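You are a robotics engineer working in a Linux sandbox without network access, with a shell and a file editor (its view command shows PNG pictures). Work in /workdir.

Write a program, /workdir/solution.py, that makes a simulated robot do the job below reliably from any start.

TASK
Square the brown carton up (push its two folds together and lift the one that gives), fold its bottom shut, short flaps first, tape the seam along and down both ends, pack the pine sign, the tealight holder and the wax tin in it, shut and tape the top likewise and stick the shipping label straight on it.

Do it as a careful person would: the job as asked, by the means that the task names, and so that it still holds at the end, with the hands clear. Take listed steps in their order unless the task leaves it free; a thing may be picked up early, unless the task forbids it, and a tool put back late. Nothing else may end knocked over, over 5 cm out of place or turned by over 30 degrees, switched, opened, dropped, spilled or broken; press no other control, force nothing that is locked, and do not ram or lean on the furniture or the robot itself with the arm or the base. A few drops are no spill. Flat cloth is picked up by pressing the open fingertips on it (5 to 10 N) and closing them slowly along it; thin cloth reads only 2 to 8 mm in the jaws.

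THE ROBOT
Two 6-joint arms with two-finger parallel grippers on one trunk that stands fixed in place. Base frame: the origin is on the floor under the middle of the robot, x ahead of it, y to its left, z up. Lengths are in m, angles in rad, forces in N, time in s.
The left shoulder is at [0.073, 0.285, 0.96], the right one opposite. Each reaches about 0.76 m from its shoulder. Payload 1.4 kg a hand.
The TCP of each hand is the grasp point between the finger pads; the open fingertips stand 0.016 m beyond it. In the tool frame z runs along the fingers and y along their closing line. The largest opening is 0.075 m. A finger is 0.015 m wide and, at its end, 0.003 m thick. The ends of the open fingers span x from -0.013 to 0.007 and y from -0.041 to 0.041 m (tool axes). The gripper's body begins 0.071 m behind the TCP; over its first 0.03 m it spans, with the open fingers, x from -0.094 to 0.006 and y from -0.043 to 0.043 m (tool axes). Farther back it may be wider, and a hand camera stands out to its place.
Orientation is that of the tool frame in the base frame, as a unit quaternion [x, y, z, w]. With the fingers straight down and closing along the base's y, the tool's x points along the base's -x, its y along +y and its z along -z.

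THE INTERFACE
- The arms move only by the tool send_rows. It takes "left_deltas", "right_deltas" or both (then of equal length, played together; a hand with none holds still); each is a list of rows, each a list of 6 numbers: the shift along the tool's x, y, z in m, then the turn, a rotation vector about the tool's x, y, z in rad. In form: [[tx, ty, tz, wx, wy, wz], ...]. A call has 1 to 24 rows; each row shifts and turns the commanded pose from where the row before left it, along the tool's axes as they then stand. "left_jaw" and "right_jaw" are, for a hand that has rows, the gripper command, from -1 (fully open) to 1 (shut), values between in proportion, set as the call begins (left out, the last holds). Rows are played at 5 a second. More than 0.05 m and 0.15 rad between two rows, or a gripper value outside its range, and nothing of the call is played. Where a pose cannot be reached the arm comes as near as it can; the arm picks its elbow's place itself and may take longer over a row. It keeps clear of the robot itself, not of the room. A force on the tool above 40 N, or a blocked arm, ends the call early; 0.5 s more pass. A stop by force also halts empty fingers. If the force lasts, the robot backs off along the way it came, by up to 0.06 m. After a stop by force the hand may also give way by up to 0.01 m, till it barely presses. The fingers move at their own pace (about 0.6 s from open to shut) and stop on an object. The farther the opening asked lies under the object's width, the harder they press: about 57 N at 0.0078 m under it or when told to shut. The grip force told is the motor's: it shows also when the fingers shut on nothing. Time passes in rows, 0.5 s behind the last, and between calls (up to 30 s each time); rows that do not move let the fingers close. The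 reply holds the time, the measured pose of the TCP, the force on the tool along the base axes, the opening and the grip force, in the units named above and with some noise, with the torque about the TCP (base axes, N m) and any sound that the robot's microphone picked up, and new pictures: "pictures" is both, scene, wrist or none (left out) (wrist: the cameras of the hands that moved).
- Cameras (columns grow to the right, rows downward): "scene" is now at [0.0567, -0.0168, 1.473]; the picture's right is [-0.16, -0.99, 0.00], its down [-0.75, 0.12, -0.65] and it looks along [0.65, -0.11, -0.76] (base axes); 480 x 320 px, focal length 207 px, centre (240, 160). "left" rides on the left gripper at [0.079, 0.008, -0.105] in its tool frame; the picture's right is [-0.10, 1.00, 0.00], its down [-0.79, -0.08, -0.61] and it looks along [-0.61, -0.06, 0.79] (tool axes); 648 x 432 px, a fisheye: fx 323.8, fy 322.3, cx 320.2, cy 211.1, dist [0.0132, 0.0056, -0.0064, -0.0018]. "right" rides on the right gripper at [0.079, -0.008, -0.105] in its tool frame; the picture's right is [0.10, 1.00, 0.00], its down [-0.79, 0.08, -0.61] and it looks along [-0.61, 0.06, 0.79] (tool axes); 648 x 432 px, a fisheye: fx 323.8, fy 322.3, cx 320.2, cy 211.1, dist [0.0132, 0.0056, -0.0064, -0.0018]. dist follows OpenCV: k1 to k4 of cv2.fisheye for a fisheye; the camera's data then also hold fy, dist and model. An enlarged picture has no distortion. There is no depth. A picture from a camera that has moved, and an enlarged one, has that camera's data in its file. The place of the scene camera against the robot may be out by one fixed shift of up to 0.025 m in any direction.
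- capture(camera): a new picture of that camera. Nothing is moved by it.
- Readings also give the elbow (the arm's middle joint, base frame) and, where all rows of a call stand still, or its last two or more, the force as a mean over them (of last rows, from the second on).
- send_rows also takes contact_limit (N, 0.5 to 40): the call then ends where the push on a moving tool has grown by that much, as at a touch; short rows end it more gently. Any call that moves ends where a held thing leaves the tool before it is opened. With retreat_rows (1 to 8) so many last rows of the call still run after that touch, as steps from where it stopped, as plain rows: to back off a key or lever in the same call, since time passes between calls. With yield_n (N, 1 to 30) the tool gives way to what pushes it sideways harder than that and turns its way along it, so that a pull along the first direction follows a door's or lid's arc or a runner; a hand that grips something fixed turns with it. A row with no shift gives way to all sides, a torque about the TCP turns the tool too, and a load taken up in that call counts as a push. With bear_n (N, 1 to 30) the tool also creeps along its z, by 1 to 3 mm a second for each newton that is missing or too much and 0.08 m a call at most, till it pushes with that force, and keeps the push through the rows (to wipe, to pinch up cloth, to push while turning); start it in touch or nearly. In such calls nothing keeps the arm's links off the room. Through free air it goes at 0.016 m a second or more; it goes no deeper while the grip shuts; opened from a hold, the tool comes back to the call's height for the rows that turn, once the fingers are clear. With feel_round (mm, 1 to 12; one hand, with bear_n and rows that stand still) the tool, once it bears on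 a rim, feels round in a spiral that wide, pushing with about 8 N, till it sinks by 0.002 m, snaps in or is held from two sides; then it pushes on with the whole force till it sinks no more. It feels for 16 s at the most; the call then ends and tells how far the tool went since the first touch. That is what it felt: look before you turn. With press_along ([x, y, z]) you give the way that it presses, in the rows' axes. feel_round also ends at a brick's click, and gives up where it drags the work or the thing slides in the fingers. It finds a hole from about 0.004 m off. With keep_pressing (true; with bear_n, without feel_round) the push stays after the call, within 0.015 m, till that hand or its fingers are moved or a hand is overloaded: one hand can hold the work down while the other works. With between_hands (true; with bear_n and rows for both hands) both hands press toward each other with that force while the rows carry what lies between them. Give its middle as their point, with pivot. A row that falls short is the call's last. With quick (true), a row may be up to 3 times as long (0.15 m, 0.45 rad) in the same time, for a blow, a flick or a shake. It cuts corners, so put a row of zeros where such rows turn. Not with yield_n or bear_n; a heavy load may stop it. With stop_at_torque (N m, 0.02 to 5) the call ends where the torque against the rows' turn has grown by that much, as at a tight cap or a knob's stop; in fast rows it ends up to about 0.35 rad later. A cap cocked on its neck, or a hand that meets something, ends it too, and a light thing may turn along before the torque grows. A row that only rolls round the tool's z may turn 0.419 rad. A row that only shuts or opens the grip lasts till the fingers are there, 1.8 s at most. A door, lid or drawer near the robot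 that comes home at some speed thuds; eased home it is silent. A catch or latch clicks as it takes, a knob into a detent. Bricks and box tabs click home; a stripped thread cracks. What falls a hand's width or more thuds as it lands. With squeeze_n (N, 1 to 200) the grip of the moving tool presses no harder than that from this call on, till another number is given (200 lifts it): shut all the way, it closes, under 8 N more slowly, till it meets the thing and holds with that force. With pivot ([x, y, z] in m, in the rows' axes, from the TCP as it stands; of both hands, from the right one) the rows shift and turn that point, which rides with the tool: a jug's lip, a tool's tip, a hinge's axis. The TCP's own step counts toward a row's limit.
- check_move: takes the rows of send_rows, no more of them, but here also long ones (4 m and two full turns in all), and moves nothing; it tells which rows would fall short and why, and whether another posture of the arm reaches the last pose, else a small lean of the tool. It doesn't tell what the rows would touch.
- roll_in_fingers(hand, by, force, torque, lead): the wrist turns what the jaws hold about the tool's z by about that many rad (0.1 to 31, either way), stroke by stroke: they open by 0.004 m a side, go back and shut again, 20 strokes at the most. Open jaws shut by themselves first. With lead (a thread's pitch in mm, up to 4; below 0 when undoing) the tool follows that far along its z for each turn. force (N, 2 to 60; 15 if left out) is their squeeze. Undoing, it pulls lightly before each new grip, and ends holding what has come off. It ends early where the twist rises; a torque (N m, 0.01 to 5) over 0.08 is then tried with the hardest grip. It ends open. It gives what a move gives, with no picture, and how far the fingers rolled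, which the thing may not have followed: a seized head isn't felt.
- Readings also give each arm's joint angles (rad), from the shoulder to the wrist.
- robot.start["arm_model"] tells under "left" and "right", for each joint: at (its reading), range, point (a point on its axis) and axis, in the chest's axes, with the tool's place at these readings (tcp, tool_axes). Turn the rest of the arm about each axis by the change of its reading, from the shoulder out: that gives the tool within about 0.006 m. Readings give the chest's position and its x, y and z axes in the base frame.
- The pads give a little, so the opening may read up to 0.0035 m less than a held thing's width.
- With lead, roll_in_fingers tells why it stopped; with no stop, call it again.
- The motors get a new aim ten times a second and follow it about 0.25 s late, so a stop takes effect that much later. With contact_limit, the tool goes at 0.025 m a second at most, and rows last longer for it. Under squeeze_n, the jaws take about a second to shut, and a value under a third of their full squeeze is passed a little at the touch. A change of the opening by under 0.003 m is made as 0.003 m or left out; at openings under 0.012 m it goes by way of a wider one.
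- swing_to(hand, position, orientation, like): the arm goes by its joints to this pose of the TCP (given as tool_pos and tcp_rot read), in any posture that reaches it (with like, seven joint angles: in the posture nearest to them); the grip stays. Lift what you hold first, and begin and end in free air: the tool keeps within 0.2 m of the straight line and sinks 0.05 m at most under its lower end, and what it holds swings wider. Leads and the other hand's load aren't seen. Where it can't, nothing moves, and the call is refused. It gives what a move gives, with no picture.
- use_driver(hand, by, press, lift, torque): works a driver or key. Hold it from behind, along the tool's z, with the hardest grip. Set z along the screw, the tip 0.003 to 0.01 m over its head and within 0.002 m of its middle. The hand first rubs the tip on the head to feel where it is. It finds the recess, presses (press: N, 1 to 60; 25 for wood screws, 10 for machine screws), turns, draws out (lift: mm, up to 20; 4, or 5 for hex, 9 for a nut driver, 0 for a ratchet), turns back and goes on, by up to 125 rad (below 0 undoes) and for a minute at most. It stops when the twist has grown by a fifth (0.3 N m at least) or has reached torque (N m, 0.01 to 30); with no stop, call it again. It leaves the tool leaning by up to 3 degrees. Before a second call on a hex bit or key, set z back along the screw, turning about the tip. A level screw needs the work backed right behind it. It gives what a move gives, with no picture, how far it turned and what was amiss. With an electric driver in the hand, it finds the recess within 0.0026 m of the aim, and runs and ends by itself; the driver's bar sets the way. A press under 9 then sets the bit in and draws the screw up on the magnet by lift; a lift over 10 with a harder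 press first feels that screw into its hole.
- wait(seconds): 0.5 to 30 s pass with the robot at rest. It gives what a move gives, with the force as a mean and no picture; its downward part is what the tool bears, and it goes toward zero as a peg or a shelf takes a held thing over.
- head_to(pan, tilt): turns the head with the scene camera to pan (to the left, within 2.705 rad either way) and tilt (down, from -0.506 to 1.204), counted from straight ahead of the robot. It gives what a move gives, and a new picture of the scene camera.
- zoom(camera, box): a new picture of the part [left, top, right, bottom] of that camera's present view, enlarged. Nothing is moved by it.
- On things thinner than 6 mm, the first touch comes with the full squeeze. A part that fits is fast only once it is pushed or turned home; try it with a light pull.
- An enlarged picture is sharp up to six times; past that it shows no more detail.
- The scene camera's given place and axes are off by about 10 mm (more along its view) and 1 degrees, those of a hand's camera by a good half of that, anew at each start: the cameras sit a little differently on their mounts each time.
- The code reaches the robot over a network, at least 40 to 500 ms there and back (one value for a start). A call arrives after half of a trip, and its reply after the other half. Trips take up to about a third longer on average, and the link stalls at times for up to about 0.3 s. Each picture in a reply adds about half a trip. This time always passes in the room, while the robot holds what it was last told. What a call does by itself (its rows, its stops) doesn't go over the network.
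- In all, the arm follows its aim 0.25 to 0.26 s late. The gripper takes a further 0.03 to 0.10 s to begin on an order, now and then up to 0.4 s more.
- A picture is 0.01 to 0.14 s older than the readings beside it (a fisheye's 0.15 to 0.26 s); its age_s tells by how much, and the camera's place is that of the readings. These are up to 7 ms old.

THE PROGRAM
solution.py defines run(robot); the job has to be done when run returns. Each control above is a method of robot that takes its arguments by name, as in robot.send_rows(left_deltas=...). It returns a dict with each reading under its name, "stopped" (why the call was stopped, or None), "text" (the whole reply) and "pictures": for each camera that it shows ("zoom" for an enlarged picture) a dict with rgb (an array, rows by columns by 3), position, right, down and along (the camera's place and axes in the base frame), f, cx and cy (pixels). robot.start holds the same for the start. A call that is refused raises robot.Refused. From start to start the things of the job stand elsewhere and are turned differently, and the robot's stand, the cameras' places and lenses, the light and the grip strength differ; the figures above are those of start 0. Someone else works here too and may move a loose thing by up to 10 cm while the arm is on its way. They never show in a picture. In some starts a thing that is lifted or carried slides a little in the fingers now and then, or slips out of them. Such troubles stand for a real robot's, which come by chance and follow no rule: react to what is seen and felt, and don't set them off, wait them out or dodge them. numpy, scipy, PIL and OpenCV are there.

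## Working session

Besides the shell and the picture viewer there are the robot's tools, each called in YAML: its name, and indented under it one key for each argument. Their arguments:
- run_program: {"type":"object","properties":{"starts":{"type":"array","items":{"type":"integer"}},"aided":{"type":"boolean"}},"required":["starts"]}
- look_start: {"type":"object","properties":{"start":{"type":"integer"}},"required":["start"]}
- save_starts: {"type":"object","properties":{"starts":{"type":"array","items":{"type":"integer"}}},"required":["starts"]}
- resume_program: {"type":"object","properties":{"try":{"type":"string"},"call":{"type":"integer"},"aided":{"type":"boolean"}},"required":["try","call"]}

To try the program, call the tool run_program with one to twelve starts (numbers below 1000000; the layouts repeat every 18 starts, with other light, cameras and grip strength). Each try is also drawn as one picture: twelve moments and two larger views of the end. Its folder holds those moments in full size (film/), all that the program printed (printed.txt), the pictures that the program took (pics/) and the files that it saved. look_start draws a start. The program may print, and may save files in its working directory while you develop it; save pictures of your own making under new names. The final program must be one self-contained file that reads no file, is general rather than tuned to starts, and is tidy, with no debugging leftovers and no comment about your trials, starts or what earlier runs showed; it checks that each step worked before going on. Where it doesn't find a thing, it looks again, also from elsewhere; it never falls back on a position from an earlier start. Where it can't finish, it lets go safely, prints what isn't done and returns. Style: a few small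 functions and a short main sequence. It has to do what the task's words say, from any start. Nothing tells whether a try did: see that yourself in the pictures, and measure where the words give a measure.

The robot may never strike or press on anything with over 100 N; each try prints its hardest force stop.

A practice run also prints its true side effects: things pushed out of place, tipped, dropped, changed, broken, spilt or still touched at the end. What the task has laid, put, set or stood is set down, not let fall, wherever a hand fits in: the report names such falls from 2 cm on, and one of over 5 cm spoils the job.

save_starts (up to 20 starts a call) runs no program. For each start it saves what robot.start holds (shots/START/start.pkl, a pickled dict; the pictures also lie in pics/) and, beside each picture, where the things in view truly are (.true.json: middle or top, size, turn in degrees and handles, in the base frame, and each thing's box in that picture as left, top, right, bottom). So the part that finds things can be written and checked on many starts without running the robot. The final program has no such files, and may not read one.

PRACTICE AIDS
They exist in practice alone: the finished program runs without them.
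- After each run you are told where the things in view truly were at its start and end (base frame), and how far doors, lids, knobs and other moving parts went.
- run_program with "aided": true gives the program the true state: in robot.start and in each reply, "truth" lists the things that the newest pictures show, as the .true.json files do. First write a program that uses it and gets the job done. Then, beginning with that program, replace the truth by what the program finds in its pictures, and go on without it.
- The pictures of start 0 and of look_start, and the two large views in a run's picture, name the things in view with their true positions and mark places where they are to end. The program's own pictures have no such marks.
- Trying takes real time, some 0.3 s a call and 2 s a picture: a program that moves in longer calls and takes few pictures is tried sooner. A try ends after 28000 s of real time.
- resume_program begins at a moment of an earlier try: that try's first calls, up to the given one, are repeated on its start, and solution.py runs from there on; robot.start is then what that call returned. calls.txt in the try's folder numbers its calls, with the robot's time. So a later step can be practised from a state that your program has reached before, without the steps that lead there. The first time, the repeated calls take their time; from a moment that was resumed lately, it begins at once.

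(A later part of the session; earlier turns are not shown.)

```bash
cd /workdir; wc -l src/*.py; cat src/b_arms.py
```

```text
   104 src/a_geometry.py
   337 src/b_arms.py
   115 src/c_things.py
   222 src/d_eyes.py
   159 src/d_find.py
    80 src/d_gauge.py
   200 src/d_head.py
   162 src/e_square.py
   197 src/f_turn.py
   166 src/g_flaps.py
   168 src/h_tape.py
   125 src/i_pack.py
   123 src/j_label.py
    69 src/y_flow.py
    18 src/z_main.py
  2245 total
# ---------------------------------------------------------------- the arms

LOW = np.array([-2.5, -1.536, 0.3, -1.536, -1.536, -2.059])
HIGH = np.array([2.5, 2.059, 3.054, 1.536, 1.536, 2.059])
EASY_LOW = np.where(np.arange(6) == 2, 0.8, LOW)  # a straighter elbow makes the joints' friction read as a large force
DRAG = np.array([0.005, 0.016, 0.019, 0.02, 0.018, 0.013])
STIFFNESS = np.array([80.0, 80, 80, 10, 10, 10])
PLATE = Block(np.array([-0.04, 0, 0.875]), np.eye(3), np.array([0.2, 0.42, 0.022]))
PALM = [(x, y, -0.085, 0.016) for x in (-0.08, -0.044, -0.008) for y in (-0.035, 0, 0.035)]
PALM += [(0.085, 0, -0.112, 0.022), (0.04, 0, -0.12, 0.01), (-0.044, 0, -0.11, 0.03), (-0.044, 0, -0.166, 0.03)]
FINGER = np.array([(-0.044, 0.034, -0.068, 0.014), (-0.032, 0.021, -0.046, 0.014), (-0.018, 0.008, -0.022, 0.011)])
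BODY_BALLS = 11 + len(PALM) + 2 * len(FINGER) + 2


# How far each arm's six joints and its shoulder are from what the robot takes them to be; see Eyes.gauge_arms.
AS_TOLD = np.zeros(9)
FAULTS = dict.fromkeys(SIDE, AS_TOLD)


def shoulder(hand, fault):
    return fault[6:] + [0.06, 0.3 * SIDE[hand], 0.96]


def chain(hand, q, fault=None):
    """The tool's place and axes, and points along the arm, for the motors' angles q."""
    fault = FAULTS[hand] if fault is None else fault
    yaw, lift, elbow, pitch, side, roll = np.moveaxis(q + fault[:6], -1, 0)[..., None]
    out = np.cos(yaw) * AHEAD + np.sin(yaw) * LEFT

    def ray(angle):
        return np.cos(angle) * out + np.sin(angle) * UP

    fore = np.pi / 2 - lift - elbow
    points = [shoulder(hand, fault) + 0.02 * out]
    for length, angle in ((0.264, fore + elbow), (0.06, fore + np.pi / 2), (0.245, fore), (0.074, fore - pitch)):
        points.append(points[-1] + length * ray(angle))
    z = np.cos(side) * ray(fore - pitch) + np.sin(side) * np.cross(UP, out)
    under = ray(fore - pitch - np.pi / 2)
    x = np.cos(roll) * under + np.sin(roll) * np.cross(z, under)
    return points[-1] + 0.044 * x + 0.1662 * z, np.stack([x, np.cross(z, x), z], -1), points


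def solve(hand, tcp, axes, fault=None):
    """The motors' angles for a pose, and by how much the tightest joint keeps within its range."""
    fault = FAULTS[hand] if fault is None else fault
    x, z = axes[..., 0], axes[..., 2]
    w = tcp - 0.1662 * z - 0.044 * x - shoulder(hand, fault)
    out = unit(w * [1, 1, 0])
    side = np.arcsin(np.clip((z * np.cross(UP, out)).sum(-1), -1, 1))
    dip = np.arctan2(-z[..., 2], (z * out).sum(-1))
    r, h = norm(w[..., :2]) - 0.02 - 0.074 * np.cos(dip), w[..., 2] + 0.074 * np.sin(dip)
    a, b, d = 0.264, np.hypot(0.245, 0.06), np.hypot(r, h)
    upper = np.arctan2(h, r) + np.arccos(np.clip((a * a + d * d - b * b) / (2 * a * d), -1, 1))
    fore = np.arctan2(h - a * np.sin(upper), r - a * np.cos(upper)) - np.arctan2(0.06, 0.245)
    under = -np.sin(dip)[..., None] * out - np.cos(dip)[..., None] * UP
    roll = np.arctan2((x * np.cross(z, under)).sum(-1), (x * under).sum(-1))
    q = np.stack([np.arctan2(w[..., 1], w[..., 0]), np.pi / 2 - upper, upper - fore, dip + fore, side, roll], -1) - fault[:6]
    return q, np.minimum(np.minimum(q - LOW, HIGH - q).min(-1), 10 * (a + b - d))


def joints(hand, poses):
    return solve(hand, np.array([p.tcp for p in poses]), np.array([p.axes for p in poses]))


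def jacobian(hand, q, at):
    tcp, axes, _ = chain(hand, q + 1e-4 * np.eye(7, 6))
    points = tcp + axes @ at
    return (points[:6] - points[6]) / 1e-4


def sag(hand, q):
    """How far the joints hang below their motors, by their play and under the arm's weight."""
    tcp, axes, (root, elbow, bend, wrist, knuckle) = chain(hand, q + 1e-4 * np.eye(7, 6))
    energy = (7.4 * (root + elbow) + 4.9 * (bend + wrist) + 3.9 * (wrist + knuckle) + 7.8 * (tcp + axes @ [-0.035, 0, -0.105])) @ UP
    torque = (energy[6] - energy[:6]) / 1e-4
    return 0.06 * torque / STIFFNESS + 0.004 * np.tanh(torque / 0.1)


def balls(hand, q, opening=0.0, held=(), fault=None):
    """Balls (x, y, z, radius) that fill the arm, the hand and what it holds, all but the fingertips."""
    tcp, axes, (root, elbow, bend, wrist, knuckle) = chain(hand, q, fault)
    fingers = [(FINGER + [0, opening / 2, 0, 0]) * [1, k, 1, 1] for k in (-1, 1)]
    tool = np.vstack([PALM, *fingers, np.reshape(held, (-1, 4))])
    links = [(root, elbow, k, 0.042) for k in (0.4, 0.7, 1)] + [(bend, wrist, k / 6, 0.037) for k in range(7)]
    links += [(wrist, knuckle, 0.6, 0.042)]
    middles = np.concatenate([np.stack([a + k * (b - a) for a, b, k, _ in links], -2),
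                              tcp[..., None, :] + tool[:, :3] @ np.swapaxes(axes, -1, -2)], -2)
    radii = np.broadcast_to([link[3] for link in links] + list(tool[:, 3]), middles.shape[:-1])
    return np.concatenate([middles, radii[..., None]], -1)


def apart(a, b):
    a, b = a[..., :, None, :], b[..., None, :, :]
    return (norm(a[..., :3] - b[..., :3]) - a[..., 3] - b[..., 3]).min((-1, -2))


class Arm:
    """One soft arm. It is led ahead of its joints' friction and bent by the force that is wanted."""

    def __init__(self, name, q):
        self.name = name
        self.opening = 0.075
        self.take()
        self.restart(q)

    def pose(self, q):
        return chain(self.name, q + sag(self.name, q))[:2]

    def restart(self, q, sure=False):
        tcp, axes = self.pose(q)
        self.command, self.aim, self.sure = chain(self.name, q, AS_TOLD)[:2], Pose(tcp + axes @ TIP, axes), sure
        self.lead, self.bias = np.zeros(6), ZERO

    def take(self, held=(), weight=0.0, weight_at=ZERO, origin=None):
        """Note the load, as balls in the tool's axes, and the pose in which it was taken."""
        self.held, self.weight, self.weight_at, self.origin = held, weight, weight_at, origin

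    def balls(self, q):
        tips = [(-0.003, k * self.opening / 2, 0.008, 0.01) for k in (-1, 1)]
        return balls(self.name, q, self.opening, [*tips, *self.held])

    def row(self, aim):
        """Step the command toward aim, and give that step as a row."""
        before, q = joints(self.name, [self.aim, aim])[0]
        self.aim, self.lead = aim, np.clip(self.lead + 8 * (q - before), -DRAG, DRAG)
        torque = jacobian(self.name, q, aim.at) @ aim.force + self.weight * jacobian(self.name, q, self.weight_at) @ UP
        q = solve(self.name, aim.tcp + self.bias, aim.axes)[0] - sag(self.name, q) + self.lead + torque / STIFFNESS
        tcp, axes, _ = chain(self.name, np.clip(q, LOW + 0.02, HIGH - 0.02), AS_TOLD)
        p, R = self.command
        shift, spin = R.T @ (tcp - p), Rot.from_matrix(R.T @ axes).as_rotvec()
        k = 1 / max(1, norm(shift) / 0.049, norm(spin) / 0.148)
        self.command = p + k * R @ shift, R @ Rot.from_rotvec(k * spin).as_matrix()
        return [float(k * v) for v in (*shift, *spin)]


def of_hand(value, hand):
    return value.get(hand) if isinstance(value, dict) else value


def between(a, b, k):
    start = a.tcp + a.axes @ b.at
    spin = Rot.from_matrix(a.axes.T @ b.axes).as_rotvec()
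    return Pose(start + k * (b.point - start), a.axes @ Rot.from_rotvec(k * spin).as_matrix(),
                a.force + k * (b.force - a.force), b.at)


def row_count(a, b, step):
    shift = norm(a.tcp + a.axes @ b.at - b.point) / step
    spin = Rot.from_matrix(a.axes.T @ b.axes).magnitude() / min(0.13, 0.06 + 3 * step)
    return int(np.ceil(max(1, shift, spin, norm(b.force - a.force) / 2.5) - 1e-6))


class Arms:
    """Both arms, the newest readings, and the things that the arms have to keep clear of."""

    def __init__(self, robot):
        self.robot, self.reply, self.things, self.heard = robot, robot.start, {}, set()
        self.arm = {hand: Arm(hand, self.angles(hand)) for hand in SIDE}
        self.chance = np.random.default_rng(0)

    def angles(self, hand):
        return solve(hand, np.array(self.reply[hand + '_tool_pos']), Rot.from_quat(self.reply[hand + '_tcp_rot']).as_matrix(), AS_TOLD)[0]

    def reading(self, hand):
        return self.arm[hand].pose(self.angles(hand))

    def aim(self, hand):
        return self.arm[hand].aim

    def where(self, hand, at=None):
        tcp, axes = self.reading(hand)
        return tcp + axes @ (self.aim(hand).at if at is None else at)

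    def lag(self, hand):
        return self.aim(hand).point - self.where(hand)

    def span(self):
        return norm(self.where('left') - self.where('right'))

    def gap(self, hand):
        return self.reply[hand + '_finger_gap']

    def body(self, hand):
        return self.arm[hand].balls(self.angles(hand))

    def move(self, step=0.03, rest=0, opening=None, **ways):
        """Lead each named hand through its pose or list of poses; two hands keep in step."""
        ways, aims = {h: [self.aim(h)] + ([w] if isinstance(w, Pose) else list(w)) for h, w in ways.items()}, []
        for i in range(1, min(map(len, ways.values()))):
            count = max(row_count(w[i - 1], w[i], step) for w in ways.values())
            aims += [{hand: between(w[i - 1], w[i], (k + 1) / count) for hand, w in ways.items()} for k in range(count)]
        aims += aims[-1:] * rest
        jaws = {hand: of_hand(opening, hand) for hand in ways if of_hand(opening, hand) is not None}
        for hand, width in jaws.items():
            self.arm[hand].opening = width
        while aims:
            aims = aims[self.play(aims[:24], jaws):]

    def play(self, aims, jaws):
        """Send one row for each of the aims, and tell how many were played. That open fingers lose touch is no trouble."""
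        arms = [self.arm[hand] for hand in aims[0]]
        self.reply = self.robot.send_rows(**{arm.name + '_deltas': [arm.row(aim[arm.name]) for aim in aims] for arm in arms},
                                          **{hand + '_jaw': 1 - width / 0.0375 for hand, width in jaws.items()})
        self.heard.update(re.findall(r'\w+', ' '.join(re.findall(r'^heard.*', self.reply['text'], re.M))))
        short = re.findall(r'(\w+) hand out of reach.*?: row ([\d, ]+).*?short by ([\d.]+)', self.reply['text'])
        if not self.reply['stopped'] and all(len(rows.split()) * float(by) < 0.015 for _, rows, by in short):
            for hand, _, _ in short:
                self.arm[hand].sure = False
            return len(aims)
        lost = re.search(r'row (\d+) \((\w+) hand\): the held thing left', self.reply['stopped'] or '')
        if lost and lost[2] in SIDE and self.arm[lost[2]].opening > 0:
            for arm in arms:
                arm.command, arm.aim = chain(arm.name, self.angles(arm.name), AS_TOLD)[:2], aims[:int(lost[1])][-1][arm.name]
            return int(lost[1])
        for arm in arms:
            arm.restart(self.angles(arm.name))
        raise Trouble('the arm was stopped: ' + (self.reply['stopped'] or 'out of reach'))

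    def grip(self, **openings):
        self.move(rest=4, opening=openings, **{hand: self.aim(hand) for hand in openings})

    def trim(self, hand, *directions):
        """Make up for what the hand lags behind its aim, in all directions or in the given ones."""
        lag, arm = self.lag(hand), self.arm[hand]
        arm.bias = np.clip(arm.bias + 0.8 * (sum(d * (d @ lag) for d in directions) if directions else lag), -0.03, 0.03)

    def reach(self, step=0.012, **poses):
        """Move hands through free air to their poses, and make up for what they fall short."""
        self.move(step=step, rest=1, **poses)
        for _ in range(2):
            if max(norm(self.lag(hand)) for hand in poses) < 0.005:
                return
            for hand in poses:
                self.trim(hand)
            self.move(rest=2, **poses)

    def clearance(self, body, ignore=()):
        middles, radii = body[..., :3], body[..., 3]
        gaps = [thing.gap(middles) for name, thing in self.things.items() if name not in ignore]
        gaps = np.min([middles[..., 2] - TABLE, PLATE.gap(middles), *gaps], 0) - radii
        return np.minimum(gaps.min(-1), apart(body[..., :2, :], body[..., 11:, :]))

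    def room(self, ignore=(), opening=0.0, **ways):
        """How much room (m) the arms have in the tightest of these poses; a joint near its end counts as tight."""
        rooms, bodies = [], []
        for hand, poses in ways.items():
            q, margin = joints(hand, poses)
            width = of_hand(opening, hand)
            bodies.append(balls(hand, q, width, self.arm[hand].held))
            believed = balls(hand, q, width, fault=AS_TOLD)
            rooms += [margin.min() / 6, self.clearance(bodies[-1], ignore).min(), (PLATE.gap(believed[..., :3]) - believed[..., 3]).min()]
        return min(rooms + [apart(*bodies).min() + 0.01] if len(bodies) == 2 else rooms)

    def route(self, hand, goal, other, ignore):
        """Joint angles along a smooth way to goal that keeps clear of the things and of the other arm's way."""
        arm, t = self.arm[hand], np.linspace(0, 1, len(other))[:, None]
        a, b = np.clip(joints(hand, [arm.aim, goal])[0], LOW, HIGH)
        low = np.min([a, b, EASY_LOW], 0)

        def way(bends):
            return np.clip(a + t * (b - a) + 3 * t * (1 - t) * ((1 - t) * bends[:, :1] + t * bends[:, 1:]), low, HIGH)

        def shortfall(bends):
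            body = arm.balls(way(bends))
            gaps = np.minimum(self.clearance(body, ignore), apart(body[..., 5::2, :], other[..., 5::2, :]) - 0.015)
            need = np.minimum(gaps[0, 0] + 0.12 * t.T, gaps[0, -1] + 0.12 * (1 - t.T))
            return np.maximum(np.minimum(need, 0.03) - gaps, 0).max(1)

        raised = np.array([joints(hand, [pose.back(0.02).moved(by * UP) for pose in (arm.aim, goal)])[0] for by in (0.05, 0.12)])
        tries = np.concatenate([np.zeros((1, 2, 6)), raised - [(2 * a + b) / 3, (a + 2 * b) / 3]])
        for spread in (0.35, 0.35, 0.25, 0.25, 0.15, 0.15, 0.1, 0.1):
            best = tries[None, np.argmin(100 * shortfall(tries) + 0.2 * norm(tries).sum(1))]
            if shortfall(best)[0] < 0.002:
                break
            tries = np.concatenate([best, best + spread * self.chance.normal(size=(100, 2, 6))])
        return way(best)[0]

    def travel(self, opening=None, ignore=(), **goals):
        """Bring hands through free air to their goals, and settle them there."""
        for hand in goals:
            self.arm[hand].opening = max(self.arm[hand].opening, of_hand(opening, hand) or 0)
            if not self.arm[hand].sure:
                self.resume(hand)
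        bodies, ways = {hand: np.repeat(self.body(hand)[None], 17, 0) for hand in SIDE}, {}
        for hand, goal in goals.items():
            ways[hand] = self.route(hand, goal, bodies[OTHER[hand]], ignore)
            bodies[hand] = self.arm[hand].balls(ways[hand])
            self.arm[hand].bias = ZERO
        stride = max(np.abs(np.diff(q, axis=0)).max() for q in ways.values())
        every = max(k for k in (1, 2, 4) if k == 1 or k * stride < 0.12)
        for hand, q in ways.items():
            tcp, axes, _ = chain(hand, q[every:-1:every])
            ways[hand] = [Pose(p, R, ZERO, ZERO) for p, R in zip(tcp, axes)] + [goals[hand]]
        self.move(step=0.045, rest=1, opening=opening, **ways)
        for hand in goals:
            self.trim(hand)

    def resume(self, hand):
        """Tell the arm its pose anew, as the command is not known after a stop."""
        q = np.clip(self.angles(hand), LOW + 0.02, HIGH - 0.02)
        tcp, axes, _ = chain(hand, q, AS_TOLD)
        with contextlib.suppress(self.robot.Refused):
            self.reply = self.robot.swing_to(hand=hand, position=tcp.tolist(), orientation=Rot.from_matrix(axes).as_quat().tolist())
            self.arm[hand].restart(q, sure=True)

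    def withdraw(self, *hands, by=0.04):
        """Ease off, and draw the fingers back and up out of the work."""
        aims = {hand: self.aim(hand).pushing(ZERO) for hand in hands}
        self.move(step=0.015, **{hand: [aim, aim.back(by).moved(0.4 * by * UP)] for hand, aim in aims.items()})

    def set_down(self, hand, pose, opening):
        self.travel(**{hand: pose.moved(0.03 * UP)})
        self.move(step=0.006, rest=1, **{hand: pose.moved(-0.004 * UP)})
        self.arm[hand].take()
        self.move(**{hand: pose})
        self.grip(**{hand: opening})
        self.move(step=0.02, **{hand: pose.back(0.08)})

    def park(self, *hands, aside=0.5):
        """Take hands up and aside, out of the head's view."""
        self.travel(**{h: Pose(np.array([0.22, aside * SIDE[h], 0.975]), down(np.interp(aside, [0.1, 0.5], [-45, 50]) * SIDE[h])) for h in hands or SIDE})


def down(yaw=0.0):
    """Fingers straight down, the hand's camera on the side that is nearest at yaw 0."""
    return yawed(yaw) @ np.diag([-1.0, 1, -1])


def in_step(*moments):
    return {hand: [moment[hand] for moment in moments] for hand in moments[0]}


def best(score, *choices):
    """The combination of choices that scores highest; of equals, the first."""
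    return max(itertools.product(*choices), key=lambda c: score(*c))
```

```bash
cd /workdir; cat src/g_flaps.py src/h_tape.py
```

```text
# ---------------------------------------------------------------- the flaps

TAPING_YAW = -27


def on_flap(box, flap, angle, reach, out=0.0):
    """A point on a flap's outer face with the flap folded in by angle, the way to its free edge, and its normal."""
    side = 1 if flap in (NEAR, RIGHT_END) else -1
    if flap in (NEAR, FAR):
        inward, hinge = side * box.across, LONG_HINGE * UP - side * HALF_WIDTH * box.across
    else:
        inward, hinge = side * yawed(box.skew - 90) @ box.along, SHORT_HINGE * UP - side * HALF_LENGTH * box.along
    edgeward, normal = cos(angle) * UP + sin(angle) * inward, sin(angle) * UP - cos(angle) * inward
    return box.middle + hinge - CARD / 2 * inward + reach * edgeward + (0.002 + out) * normal, edgeward, normal


def ease_short_flaps(arms, eyes, foot, bends):
    """Pinch both short flaps, bring the carton to a place by them, lean it over if it is askew, and bend their
    stiff creases outward: pushed in unbent, they would fold the carton flat again."""
    def pinch(hand, box, angle, height=0.0):
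        point, edgeward, normal = on_flap(box, LEFT_END if hand == 'left' else RIGHT_END, angle, 0.047, -0.002)
        across = SIDE[hand] * np.cross(normal, edgeward)
        edgeward = cos(max(angle, 0)) * edgeward + sin(max(angle, 0)) * normal
        return Pose(point + height * edgeward, frame(sin(ahead) * across - cos(ahead) * edgeward, -across))

    def hands(box, angle=None, height=0.0):
        return {hand: pinch(hand, box, box.flaps[flap] if angle is None else angle, height) for hand, flap in (('left', LEFT_END), ('right', RIGHT_END))}

    ahead = np.interp(max(eyes.carton().foot[0], foot[0]), [0.33, 0.45], [18, 35])
    box = approach(arms, eyes.carton_place, lambda box: hands(box, None, 0.055), opening=0.05)
    arms.reach(**hands(box))
    arms.grip(left=0, right=0)
    expect(all(0.0005 < arms.gap(hand) < 0.008 for hand in SIDE), 'a short flap is not between the fingers')
    way = [box._replace(foot=box.foot + k * (foot - box.foot), yaw=(1 - k) * box.yaw, skew=box.skew + k * (90 - box.skew)) for k in (0.33, 0.67, 1)]
    arms.move(step=0.012, **in_step(*map(hands, way)))
    if box.skew < 86:
        for leans, rest in (((14, 28, 42, 55), 6), ((42, 28, 14, 0), 0)):
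            arms.move(step=0.008, rest=rest, **in_step(*(hands(way[-1]._replace(yaw=-lean / 2, skew=90 + lean)) for lean in leans)))
    arms.move(step=0.006, rest=2, **in_step(*(hands(way[-1], angle, -0.004) for angle in np.linspace(0, bends[0], 5))))
    arms.move(step=0.008, rest=1, **in_step(*(hands(way[-1], angle) for angle in np.linspace(*bends, 5))))
    arms.grip(left=0.03, right=0.03)
    arms.move(step=0.015, **hands(way[-1], bends[1], 0.06))
    eyes.foresee(foot=foot, yaw=0, skew=90, flaps=(*box.flaps[:2], min(bends[1], 0), min(bends[1], 0)))


def ease_bottom(arms, eyes):
    ease_short_flaps(arms, eyes, eyes.site, (-45, -6))


def fold_short_flaps(arms, eyes):
    """Bend both short flaps right down into the carton, so that they stay down when let go.
    The first push is brisk and made with spread fingers, so that the carton does not slip out sideways."""
    def finger(hand, box, angle, force=0.0, out=0.0):
        point, _, normal = on_flap(box, LEFT_END if hand == 'left' else RIGHT_END, angle, np.interp(angle, [0, 60, 150], [0.062, 0.055, 0.045]), out)
        tilt = np.interp(angle, [0, 60, 90, 135, 150, 180], [29, 41, 50, 58, 64, 89])
        return touching(point, normal, leaning(hand, box._replace(yaw=box.yaw + box.skew - 90), tilt, 90), force)

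    def hands(box, *how):
        return {hand: finger(hand, box, *how) for hand in SIDE}

    for enough in (88, 86, 76, 70):
        box = eyes.carton()
        start = min(box.flaps[LEFT_END], box.flaps[RIGHT_END])
        if start > enough:
            return
        if abs(box.skew - 90) > 6 and max(box.flaps) < 30:
            arms.withdraw(*SIDE, by=0.06)
            arms.park()
            ease_bottom(arms, eyes)
            continue
        start = min(start, 45)
        box = approach(arms, eyes.carton_place, lambda box: hands(box, start, 0, 0.025), opening=0.06)
        arms.reach(**hands(box, start, 0, 0.004))
        eyes.or_else = [box]
        box = box._replace(yaw=box.yaw + (box.skew - 90) / 2, skew=90)
        arms.move(step=0.045, **in_step(hands(box, (start + 62) / 2, 2.4), hands(box, 62, 4.5)))
        arms.move(step=0.01, opening=0, **in_step(*(hands(box, a, 3) for a in range(75, 151, 15))))
        for hand in SIDE:
            arms.move(step=0.01, rest=2, **{hand: [finger(hand, box, a, 4) for a in (165, 178)]})
            arms.move(step=0.012, **{hand: [finger(hand, box, a, 3) for a in (165, 150)]})
        arms.move(step=0.015, **in_step(*(hands(box, a) for a in (135, 120, 105, 90, 75)), hands(box, 45, 0, 0.035)))
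        eyes.foresee(yaw=box.yaw, skew=90, flaps=(0, 0, 97, 97))
    raise Trouble('the short flaps do not stay down')


def on_seam(hand, box, along, across, force=0.0, height=0.0, toward=90):
    point = box.top + along * box.along + across * box.across + height * UP
    return Pose(point, leaning(hand, box, 45, toward), -force * UP, np.array([0.003, 0, 0.016]))


def tow(arms, eyes, foot, yaw):
    """Pinch the standing carton's far flap and slide the carton by it to a place."""
    def pinch(box, force=ZERO, lift=0.0):
        point = on_flap(box, FAR, angle, 0.058 + lift, -0.002)[0] - 0.045 * box.along
        return Pose(point, turn(box.along, -angle) @ leaning('right', box, tilt, 90), force, ZERO)

    arms.park()
    angle, tilt = eyes.carton().flaps[FAR], np.interp(max(eyes.box.foot[0], foot[0]), [0.37, 0.45], [42, 28])
    held = box = approach(arms, eyes.carton_place, lambda box: dict(right=pinch(box, lift=0.045)), opening=0.05)
    arms.reach(right=pinch(box))
    arms.grip(right=0)
    expect(0.0005 < arms.gap('right') < 0.008, 'the far flap is not between the fingers')
    for _ in range(3):
        held = held._replace(foot=held.foot + foot - box.foot, yaw=held.yaw + yaw - box.yaw)
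        arms.move(step=0.012, rest=1, right=pinch(held, -2 * UP))
        box = eyes.carton(stiff=True, foot=foot, yaw=yaw)
        if norm(box.foot - foot) < 0.01 and abs(box.yaw - yaw) < 3:
            break
    arms.move(rest=3, opening=0.03, right=pinch(held))
    arms.move(step=0.015, right=pinch(held, lift=0.055))


def creasing(box, flap, done=0.0, share=0.0, out=0.0, height=0.0):
    """One hand on a long flap that is folded by the fraction done. The other props the light carton against it:
    the right one by the springy far flap, the left one at the near wall."""
    def finger(hand, point, toward, force):
        return Pose(point + height * UP, leaning(hand, box, 42, toward), force, np.array([0, 0, 0.016]))

    def bending(hand, flap, bend):
        angle = box.flaps[flap] + bend
        point, _, normal = on_flap(box, flap, angle, np.interp(angle, [0, 45], [0.06, 0.054]), out + 0.004 * cos(angle) ** 2)
        return finger(hand, point, 45 + angle / 4 if hand == 'left' else 88, -share * min(bend / 5, 7) * normal)

    bend = done * (90 - box.flaps[flap])
    if flap == NEAR:
        return dict(left=bending('left', NEAR, bend), right=bending('right', FAR, np.interp(done, [0, 0.4, 0.57, 1], [0, 33, 30, 8])))
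    right = bending('right', FAR, bend)
    return dict(left=finger('left', on_flap(box, NEAR, 0, -0.014, out + 0.002)[0], 65, right.force * [-1, -1, 0]), right=right)


def crease_long_flap(arms, eyes, flap):
    """Fold a long flap right down; it springs back half way."""
    box = approach(arms, eyes.carton_place, lambda box: creasing(box, flap, 0, 0, 0.025, 0.04), opening=0)
    arms.move(step=0.015, **creasing(box, flap, 0, 0, 0.025))
    arms.reach(**creasing(box, flap, 0, 0, 0.004))
    eyes.or_else = [box]
    arms.move(step=0.02, rest=3, **in_step(*(creasing(box, flap, done, 1) for done in (0.13, 0.26, 0.4, 0.57, 0.72, 0.86, 1))))
    box = box._replace(flaps=(50, 50 if flap == FAR else box.flaps[FAR], *box.flaps[2:]))
    arms.move(step=0.012, **in_step(creasing(box, flap, 0, 0, 0.002), creasing(box, flap, 0, 0, 0.025, 0.03)))
    eyes.foresee(flaps=box.flaps)


def shut_long_flaps(arms, eyes):
    """Crease the long flaps, and hold them shut with the right hand, one finger on each, near the carton's end."""
    def fingers(box, *how):
        return on_seam('right', box, -0.072, 0, *how)

    for _ in range(9):
        box = eyes.carton()
        bring, slack = (tow, 1) if box.flaps[FAR] < 30 else (shift, 1.4)
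        if norm(box.foot - eyes.site) > 0.025 * slack or abs(box.yaw - TAPING_YAW) > 7 * slack:
            bring(arms, eyes, eyes.site, TAPING_YAW + 2)
        elif min(box.flaps[:2]) < 41:
            crease_long_flap(arms, eyes, NEAR if box.flaps[NEAR] < 41 else FAR)
        else:
            arms.park('left')
            box = approach(arms, eyes.carton_place, lambda box: dict(right=fingers(box, 0, 0.075)), opening=0.072)
            arms.reach(right=fingers(box, 0, 0.05))
            arms.move(step=0.008, right=[fingers(box, 2, 0.03), fingers(box, 8, 0.016)])
            arms.move(step=0.008, rest=1, opening=0.044, right=fingers(box, 16))
            arms.trim('right', box.across, box.along)
            arms.move(rest=2, right=fingers(box, 17))
            return expect(min(eyes.carton(flaps=SHUT).flaps[:2]) > 75, 'the long flaps are not shut')
    raise Trouble('the long flaps are not creased')


# ---------------------------------------------------------------- the tape gun

CARRY_HOLDS = [handle_hold(1, slant, 0.215) for slant in (75, 85, 95, 105)]
WORK_HOLD = handle_hold(-1, 75, 0.195)


def hold_room(arms, hold, *guns):
    return min(0.02, arms.room(['gun', 'black board'], 0.06, left=[hold.pose(gun).back(by) for gun in guns for by in (0, 0.08)]))


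def pick_gun(arms, eyes, hold):
    arms.arm['left'].take()
    gun = approach(arms, eyes.gun, lambda gun: dict(left=hold.pose(gun).back(0.07)), opening=0.06)
    arms.move(step=0.015, rest=1, left=hold.pose(gun))
    arms.grip(left=0)
    expect(0.012 < arms.gap('left') < 0.035, 'the handle is not between the fingers')
    arms.arm['left'].take(*hold.load(), hold.pose(gun))
    arms.things.pop('gun')
    arms.move(step=0.012, left=hold.pose(gun).moved(0.03 * UP))


def put_gun(arms, eyes, hold, gun):
    arms.set_down('left', hold.pose(gun), 0.06)
    eyes.foresee_gun(gun)


def move_gun(arms, eyes, to):
    """Lay the gun at one of its places on its board."""
    place = eyes.gun_places[to]
    for _ in range(3):
        gun = eyes.gun()
        if norm(gun.block().middle - place.block().middle) < 0.025 and gun.axes[:, 0] @ place.axes[:, 0] > cos(12):
            return
        hold = max(CARRY_HOLDS, key=lambda hold: hold_room(arms, hold, gun, place))
        pick_gun(arms, eyes, hold)
        put_gun(arms, eyes, hold, place)
        arms.park('left')
    raise Trouble('the tape gun is not in its place')


def gun_stand(arms):
    """Where the gun waits between jobs: across the free end of its board, so that both holds reach it."""
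    board, feeder = arms.things['black board'], arms.things['feeder']

    def lying(yaw, ahead, aside):
        return lying_gun([*(board.middle + board.axes @ [ahead, aside, 0])[:2], yaw])

    def room(*place):
        gun = lying(*place)
        body = gun.roller + GUN_BALLS[:, :3] @ gun.axes.T
        return min(hold_room(arms, CARRY_HOLDS[0], gun), hold_room(arms, WORK_HOLD, gun), (feeder.gap(body) - GUN_BALLS[:, 3]).min() - 0.004)

    return lying(*best(room, (-80, -90, -70, -100), (-0.085, -0.065, -0.045), (0.09, 0.065, 0.04, 0.01)))


def roller_at(box, hold, along, height, lean, push=0.0, press=0.0):
    """The gun upright in the seam's plane, its handle leaning toward the left end."""
    nose, way = -cos(lean) * UP - sin(lean) * box.along, cos(lean) * box.along - sin(lean) * UP
    gun = Gun(box.top + along * box.along + height * UP, np.column_stack([nose, -way, np.cross(way, nose)]))
    return hold.pose(gun, push * box.along - press * UP)


def sight_gun(arms, eyes, hold):
    """Measure how the gun really sits in the hand."""
    tcp, axes = arms.reading('left')
    gun = eyes.held_gun(hold.gun(tcp, axes))
    hold = Hold(axes.T @ (gun.roller - tcp), axes.T @ gun.axes)
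    arms.arm['left'].take(*hold.load(), arms.arm['left'].origin)
    return hold


def tack(arms, box, hold):
    """A short strip across the middle of the seam keeps the flaps shut while the right hand makes way.
    Tells whether the tape was heard to unroll."""
    def roller(along, *how):
        return roller_at(box, hold, along, *how)

    arms.move(step=0.012, rest=2, left=roller(0, 0.028, 25))
    arms.trim('left')
    for press in (7, 10, 13):
        arms.heard.clear()
        arms.move(step=0.005, rest=1, left=[roller(0, 0.008, 25), roller(0, ROLLER - 0.004, 25, 0, press)])
        arms.move(step=0.01, rest=1, left=roller(0.075, ROLLER - 0.004, 25, 0, press))
        if 'rip' in arms.heard:
            break
        arms.move(step=0.015, left=[roller(0.075, 0.028, 25), roller(0, 0.028, 25)])
    arms.move(step=0.012, left=[roller(0.075, ROLLER, 25), roller(0.075, 0.08, 25), roller(0.09, 0.12, 25)])
    return 'rip' in arms.heard


def steady(box, across, force=0.0, height=0.0):
    """The right fingertips on the shut flaps: beside the seam with the hand leaning out of the gun's way, or on the seam."""
    along, bearing, pitch = (np.interp(across, [0, 0.055], ends) for ends in ([-0.06, -0.04], [50, 40], [46, 35]))
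    axes = frame(box.axes @ [-cos(pitch) * sin(bearing), cos(pitch) * cos(bearing), -sin(pitch)], UP)
    return Pose(box.top + along * box.along + across * box.across + height * UP, axes, -force * UP, np.array([-0.011, 0, 0.015]))


def run_strip(arms, eyes, hold):
    """One strip up the right end, along the seam and down the left end, cut off on the blade.
    Tells whether the tape was heard to unroll on both ends."""
    box, end, tail = eyes.box, HALF_LENGTH + CARD + ROLLER, 0.055

    def roll(*places, step=0.006, rest=1, trim=()):
        arms.heard.clear()
        arms.move(step=step, rest=rest, left=[roller_at(box, hold, *place) for place in places])
        arms.trim('left', box.across, *trim)
        return arms.heard.copy()

    def take_hold(push):
        roll((-end - 0.012, -tail + 0.003, 8), (-end - 0.002, -tail + 0.004, 6), trim=[UP])
        roll((-end, -tail + 0.005, 6, push), rest=2)
        if 'rip' in roll((-end, -0.022, 6, 5)):
            return True
        roll((-end - 0.012, -0.025, 8))

    roll((-end - 0.025, 0.05, 15), (-end - 0.025, -tail + 0.003, 12), step=0.025, trim=(UP, box.along))
    expect(any(take_hold(push) for push in (6, 7.5, 9)), 'the tape does not take hold')
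    early = roll((-end, -0.002, 7, 5), trim=[UP])
    early |= roll((-end, 0.004, 8, 3), (-end + 0.002, ROLLER, 10, 1), trim=[UP])
    early |= roll((-end + 0.012, ROLLER + 0.003, 14), (-end + 0.024, ROLLER + 0.002, 18), trim=[box.along])
    arms.arm['left'].bias = arms.arm['left'].bias * [1, 1, 0]
    for along, lean in ((-0.085, 20), (-0.03, 31), (0.03, 42), (0.085, 50)):
        early |= roll((along, ROLLER, lean, 0, 7), step=0.01, trim=[box.along])
    arms.move(step=0.012, right=[steady(box, 0.055), steady(box, 0.055, 0, 0.035), steady(box, 0, 0, 0.035)])
    box = eyes.carton()
    arms.reach(right=steady(box, 0, 0, 0.015))
    arms.move(step=0.008, right=[steady(box, 0), steady(box, 0, 14)])
    early |= roll((end - 0.02, ROLLER, 54, 0, 5), (end - 0.012, ROLLER, 58), trim=[box.along])
    early |= roll((end - 0.002, ROLLER / 2, 61), (end, -0.008, 63), (end, -0.02, 63), trim=[UP])
    late = roll((end, -0.022, 63, -5), (end, -0.037, 63, -6), trim=[UP])
    early |= late
    late |= roll((end, -tail, 63, -6), trim=[UP])
    down_the_end = 'rip' in late and arms.lag('left')[2] > -0.02
    roll((end, -tail, 28, -4), step=0.008)
    roll((0.16, -0.03, 25), (0.17, 0.06, 20), step=0.012)
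    return down_the_end and 'snap' not in early


def seal(arms, eyes):
    """Fold the long flaps shut and tape them."""
    if eyes.carton().taped:
        slide(arms, eyes, eyes.site, TAPING_YAW)
        arms.park()
    else:
        shut_long_flaps(arms, eyes)
    pick_gun(arms, eyes, WORK_HOLD)
    arms.move(left=arms.aim('left').moved(0.08 * UP))
    box = eyes.carton()
    arms.travel(left=roller_at(box, WORK_HOLD, 0.03, 0.05, 25))
    hold = sight_gun(arms, eyes, WORK_HOLD)
    if not box.taped:
        expect(tack(arms, box, hold), 'the tape does not take hold')
        arms.withdraw('right')
        expect(min(eyes.carton().flaps[:2]) > 68, 'the tack does not hold')
        eyes.or_else = []
        box = eyes.carton(skew=90, flaps=SHUT, taped=True)
    expect(abs(box.yaw - TAPING_YAW) < 14, 'the carton has turned')
    arms.travel(right=steady(box, 0.055, 0, 0.03), opening=0)
    arms.move(step=0.008, rest=1, right=[steady(box, 0.055), steady(box, 0.055, 14)])
    arms.move(rest=2, left=roller_at(box, hold, -0.06, 0.05, 15))
    hold = sight_gun(arms, eyes, hold)
    whole = run_strip(arms, eyes, hold)  # DEV print('STRIP', whole)
    arms.withdraw('right')
    put_gun(arms, eyes, hold, eyes.gun_places['stand'])
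    arms.park()  # DEV eyes.carton(); ends(arms, eyes)
    expect(whole, 'the strip is not whole')
```

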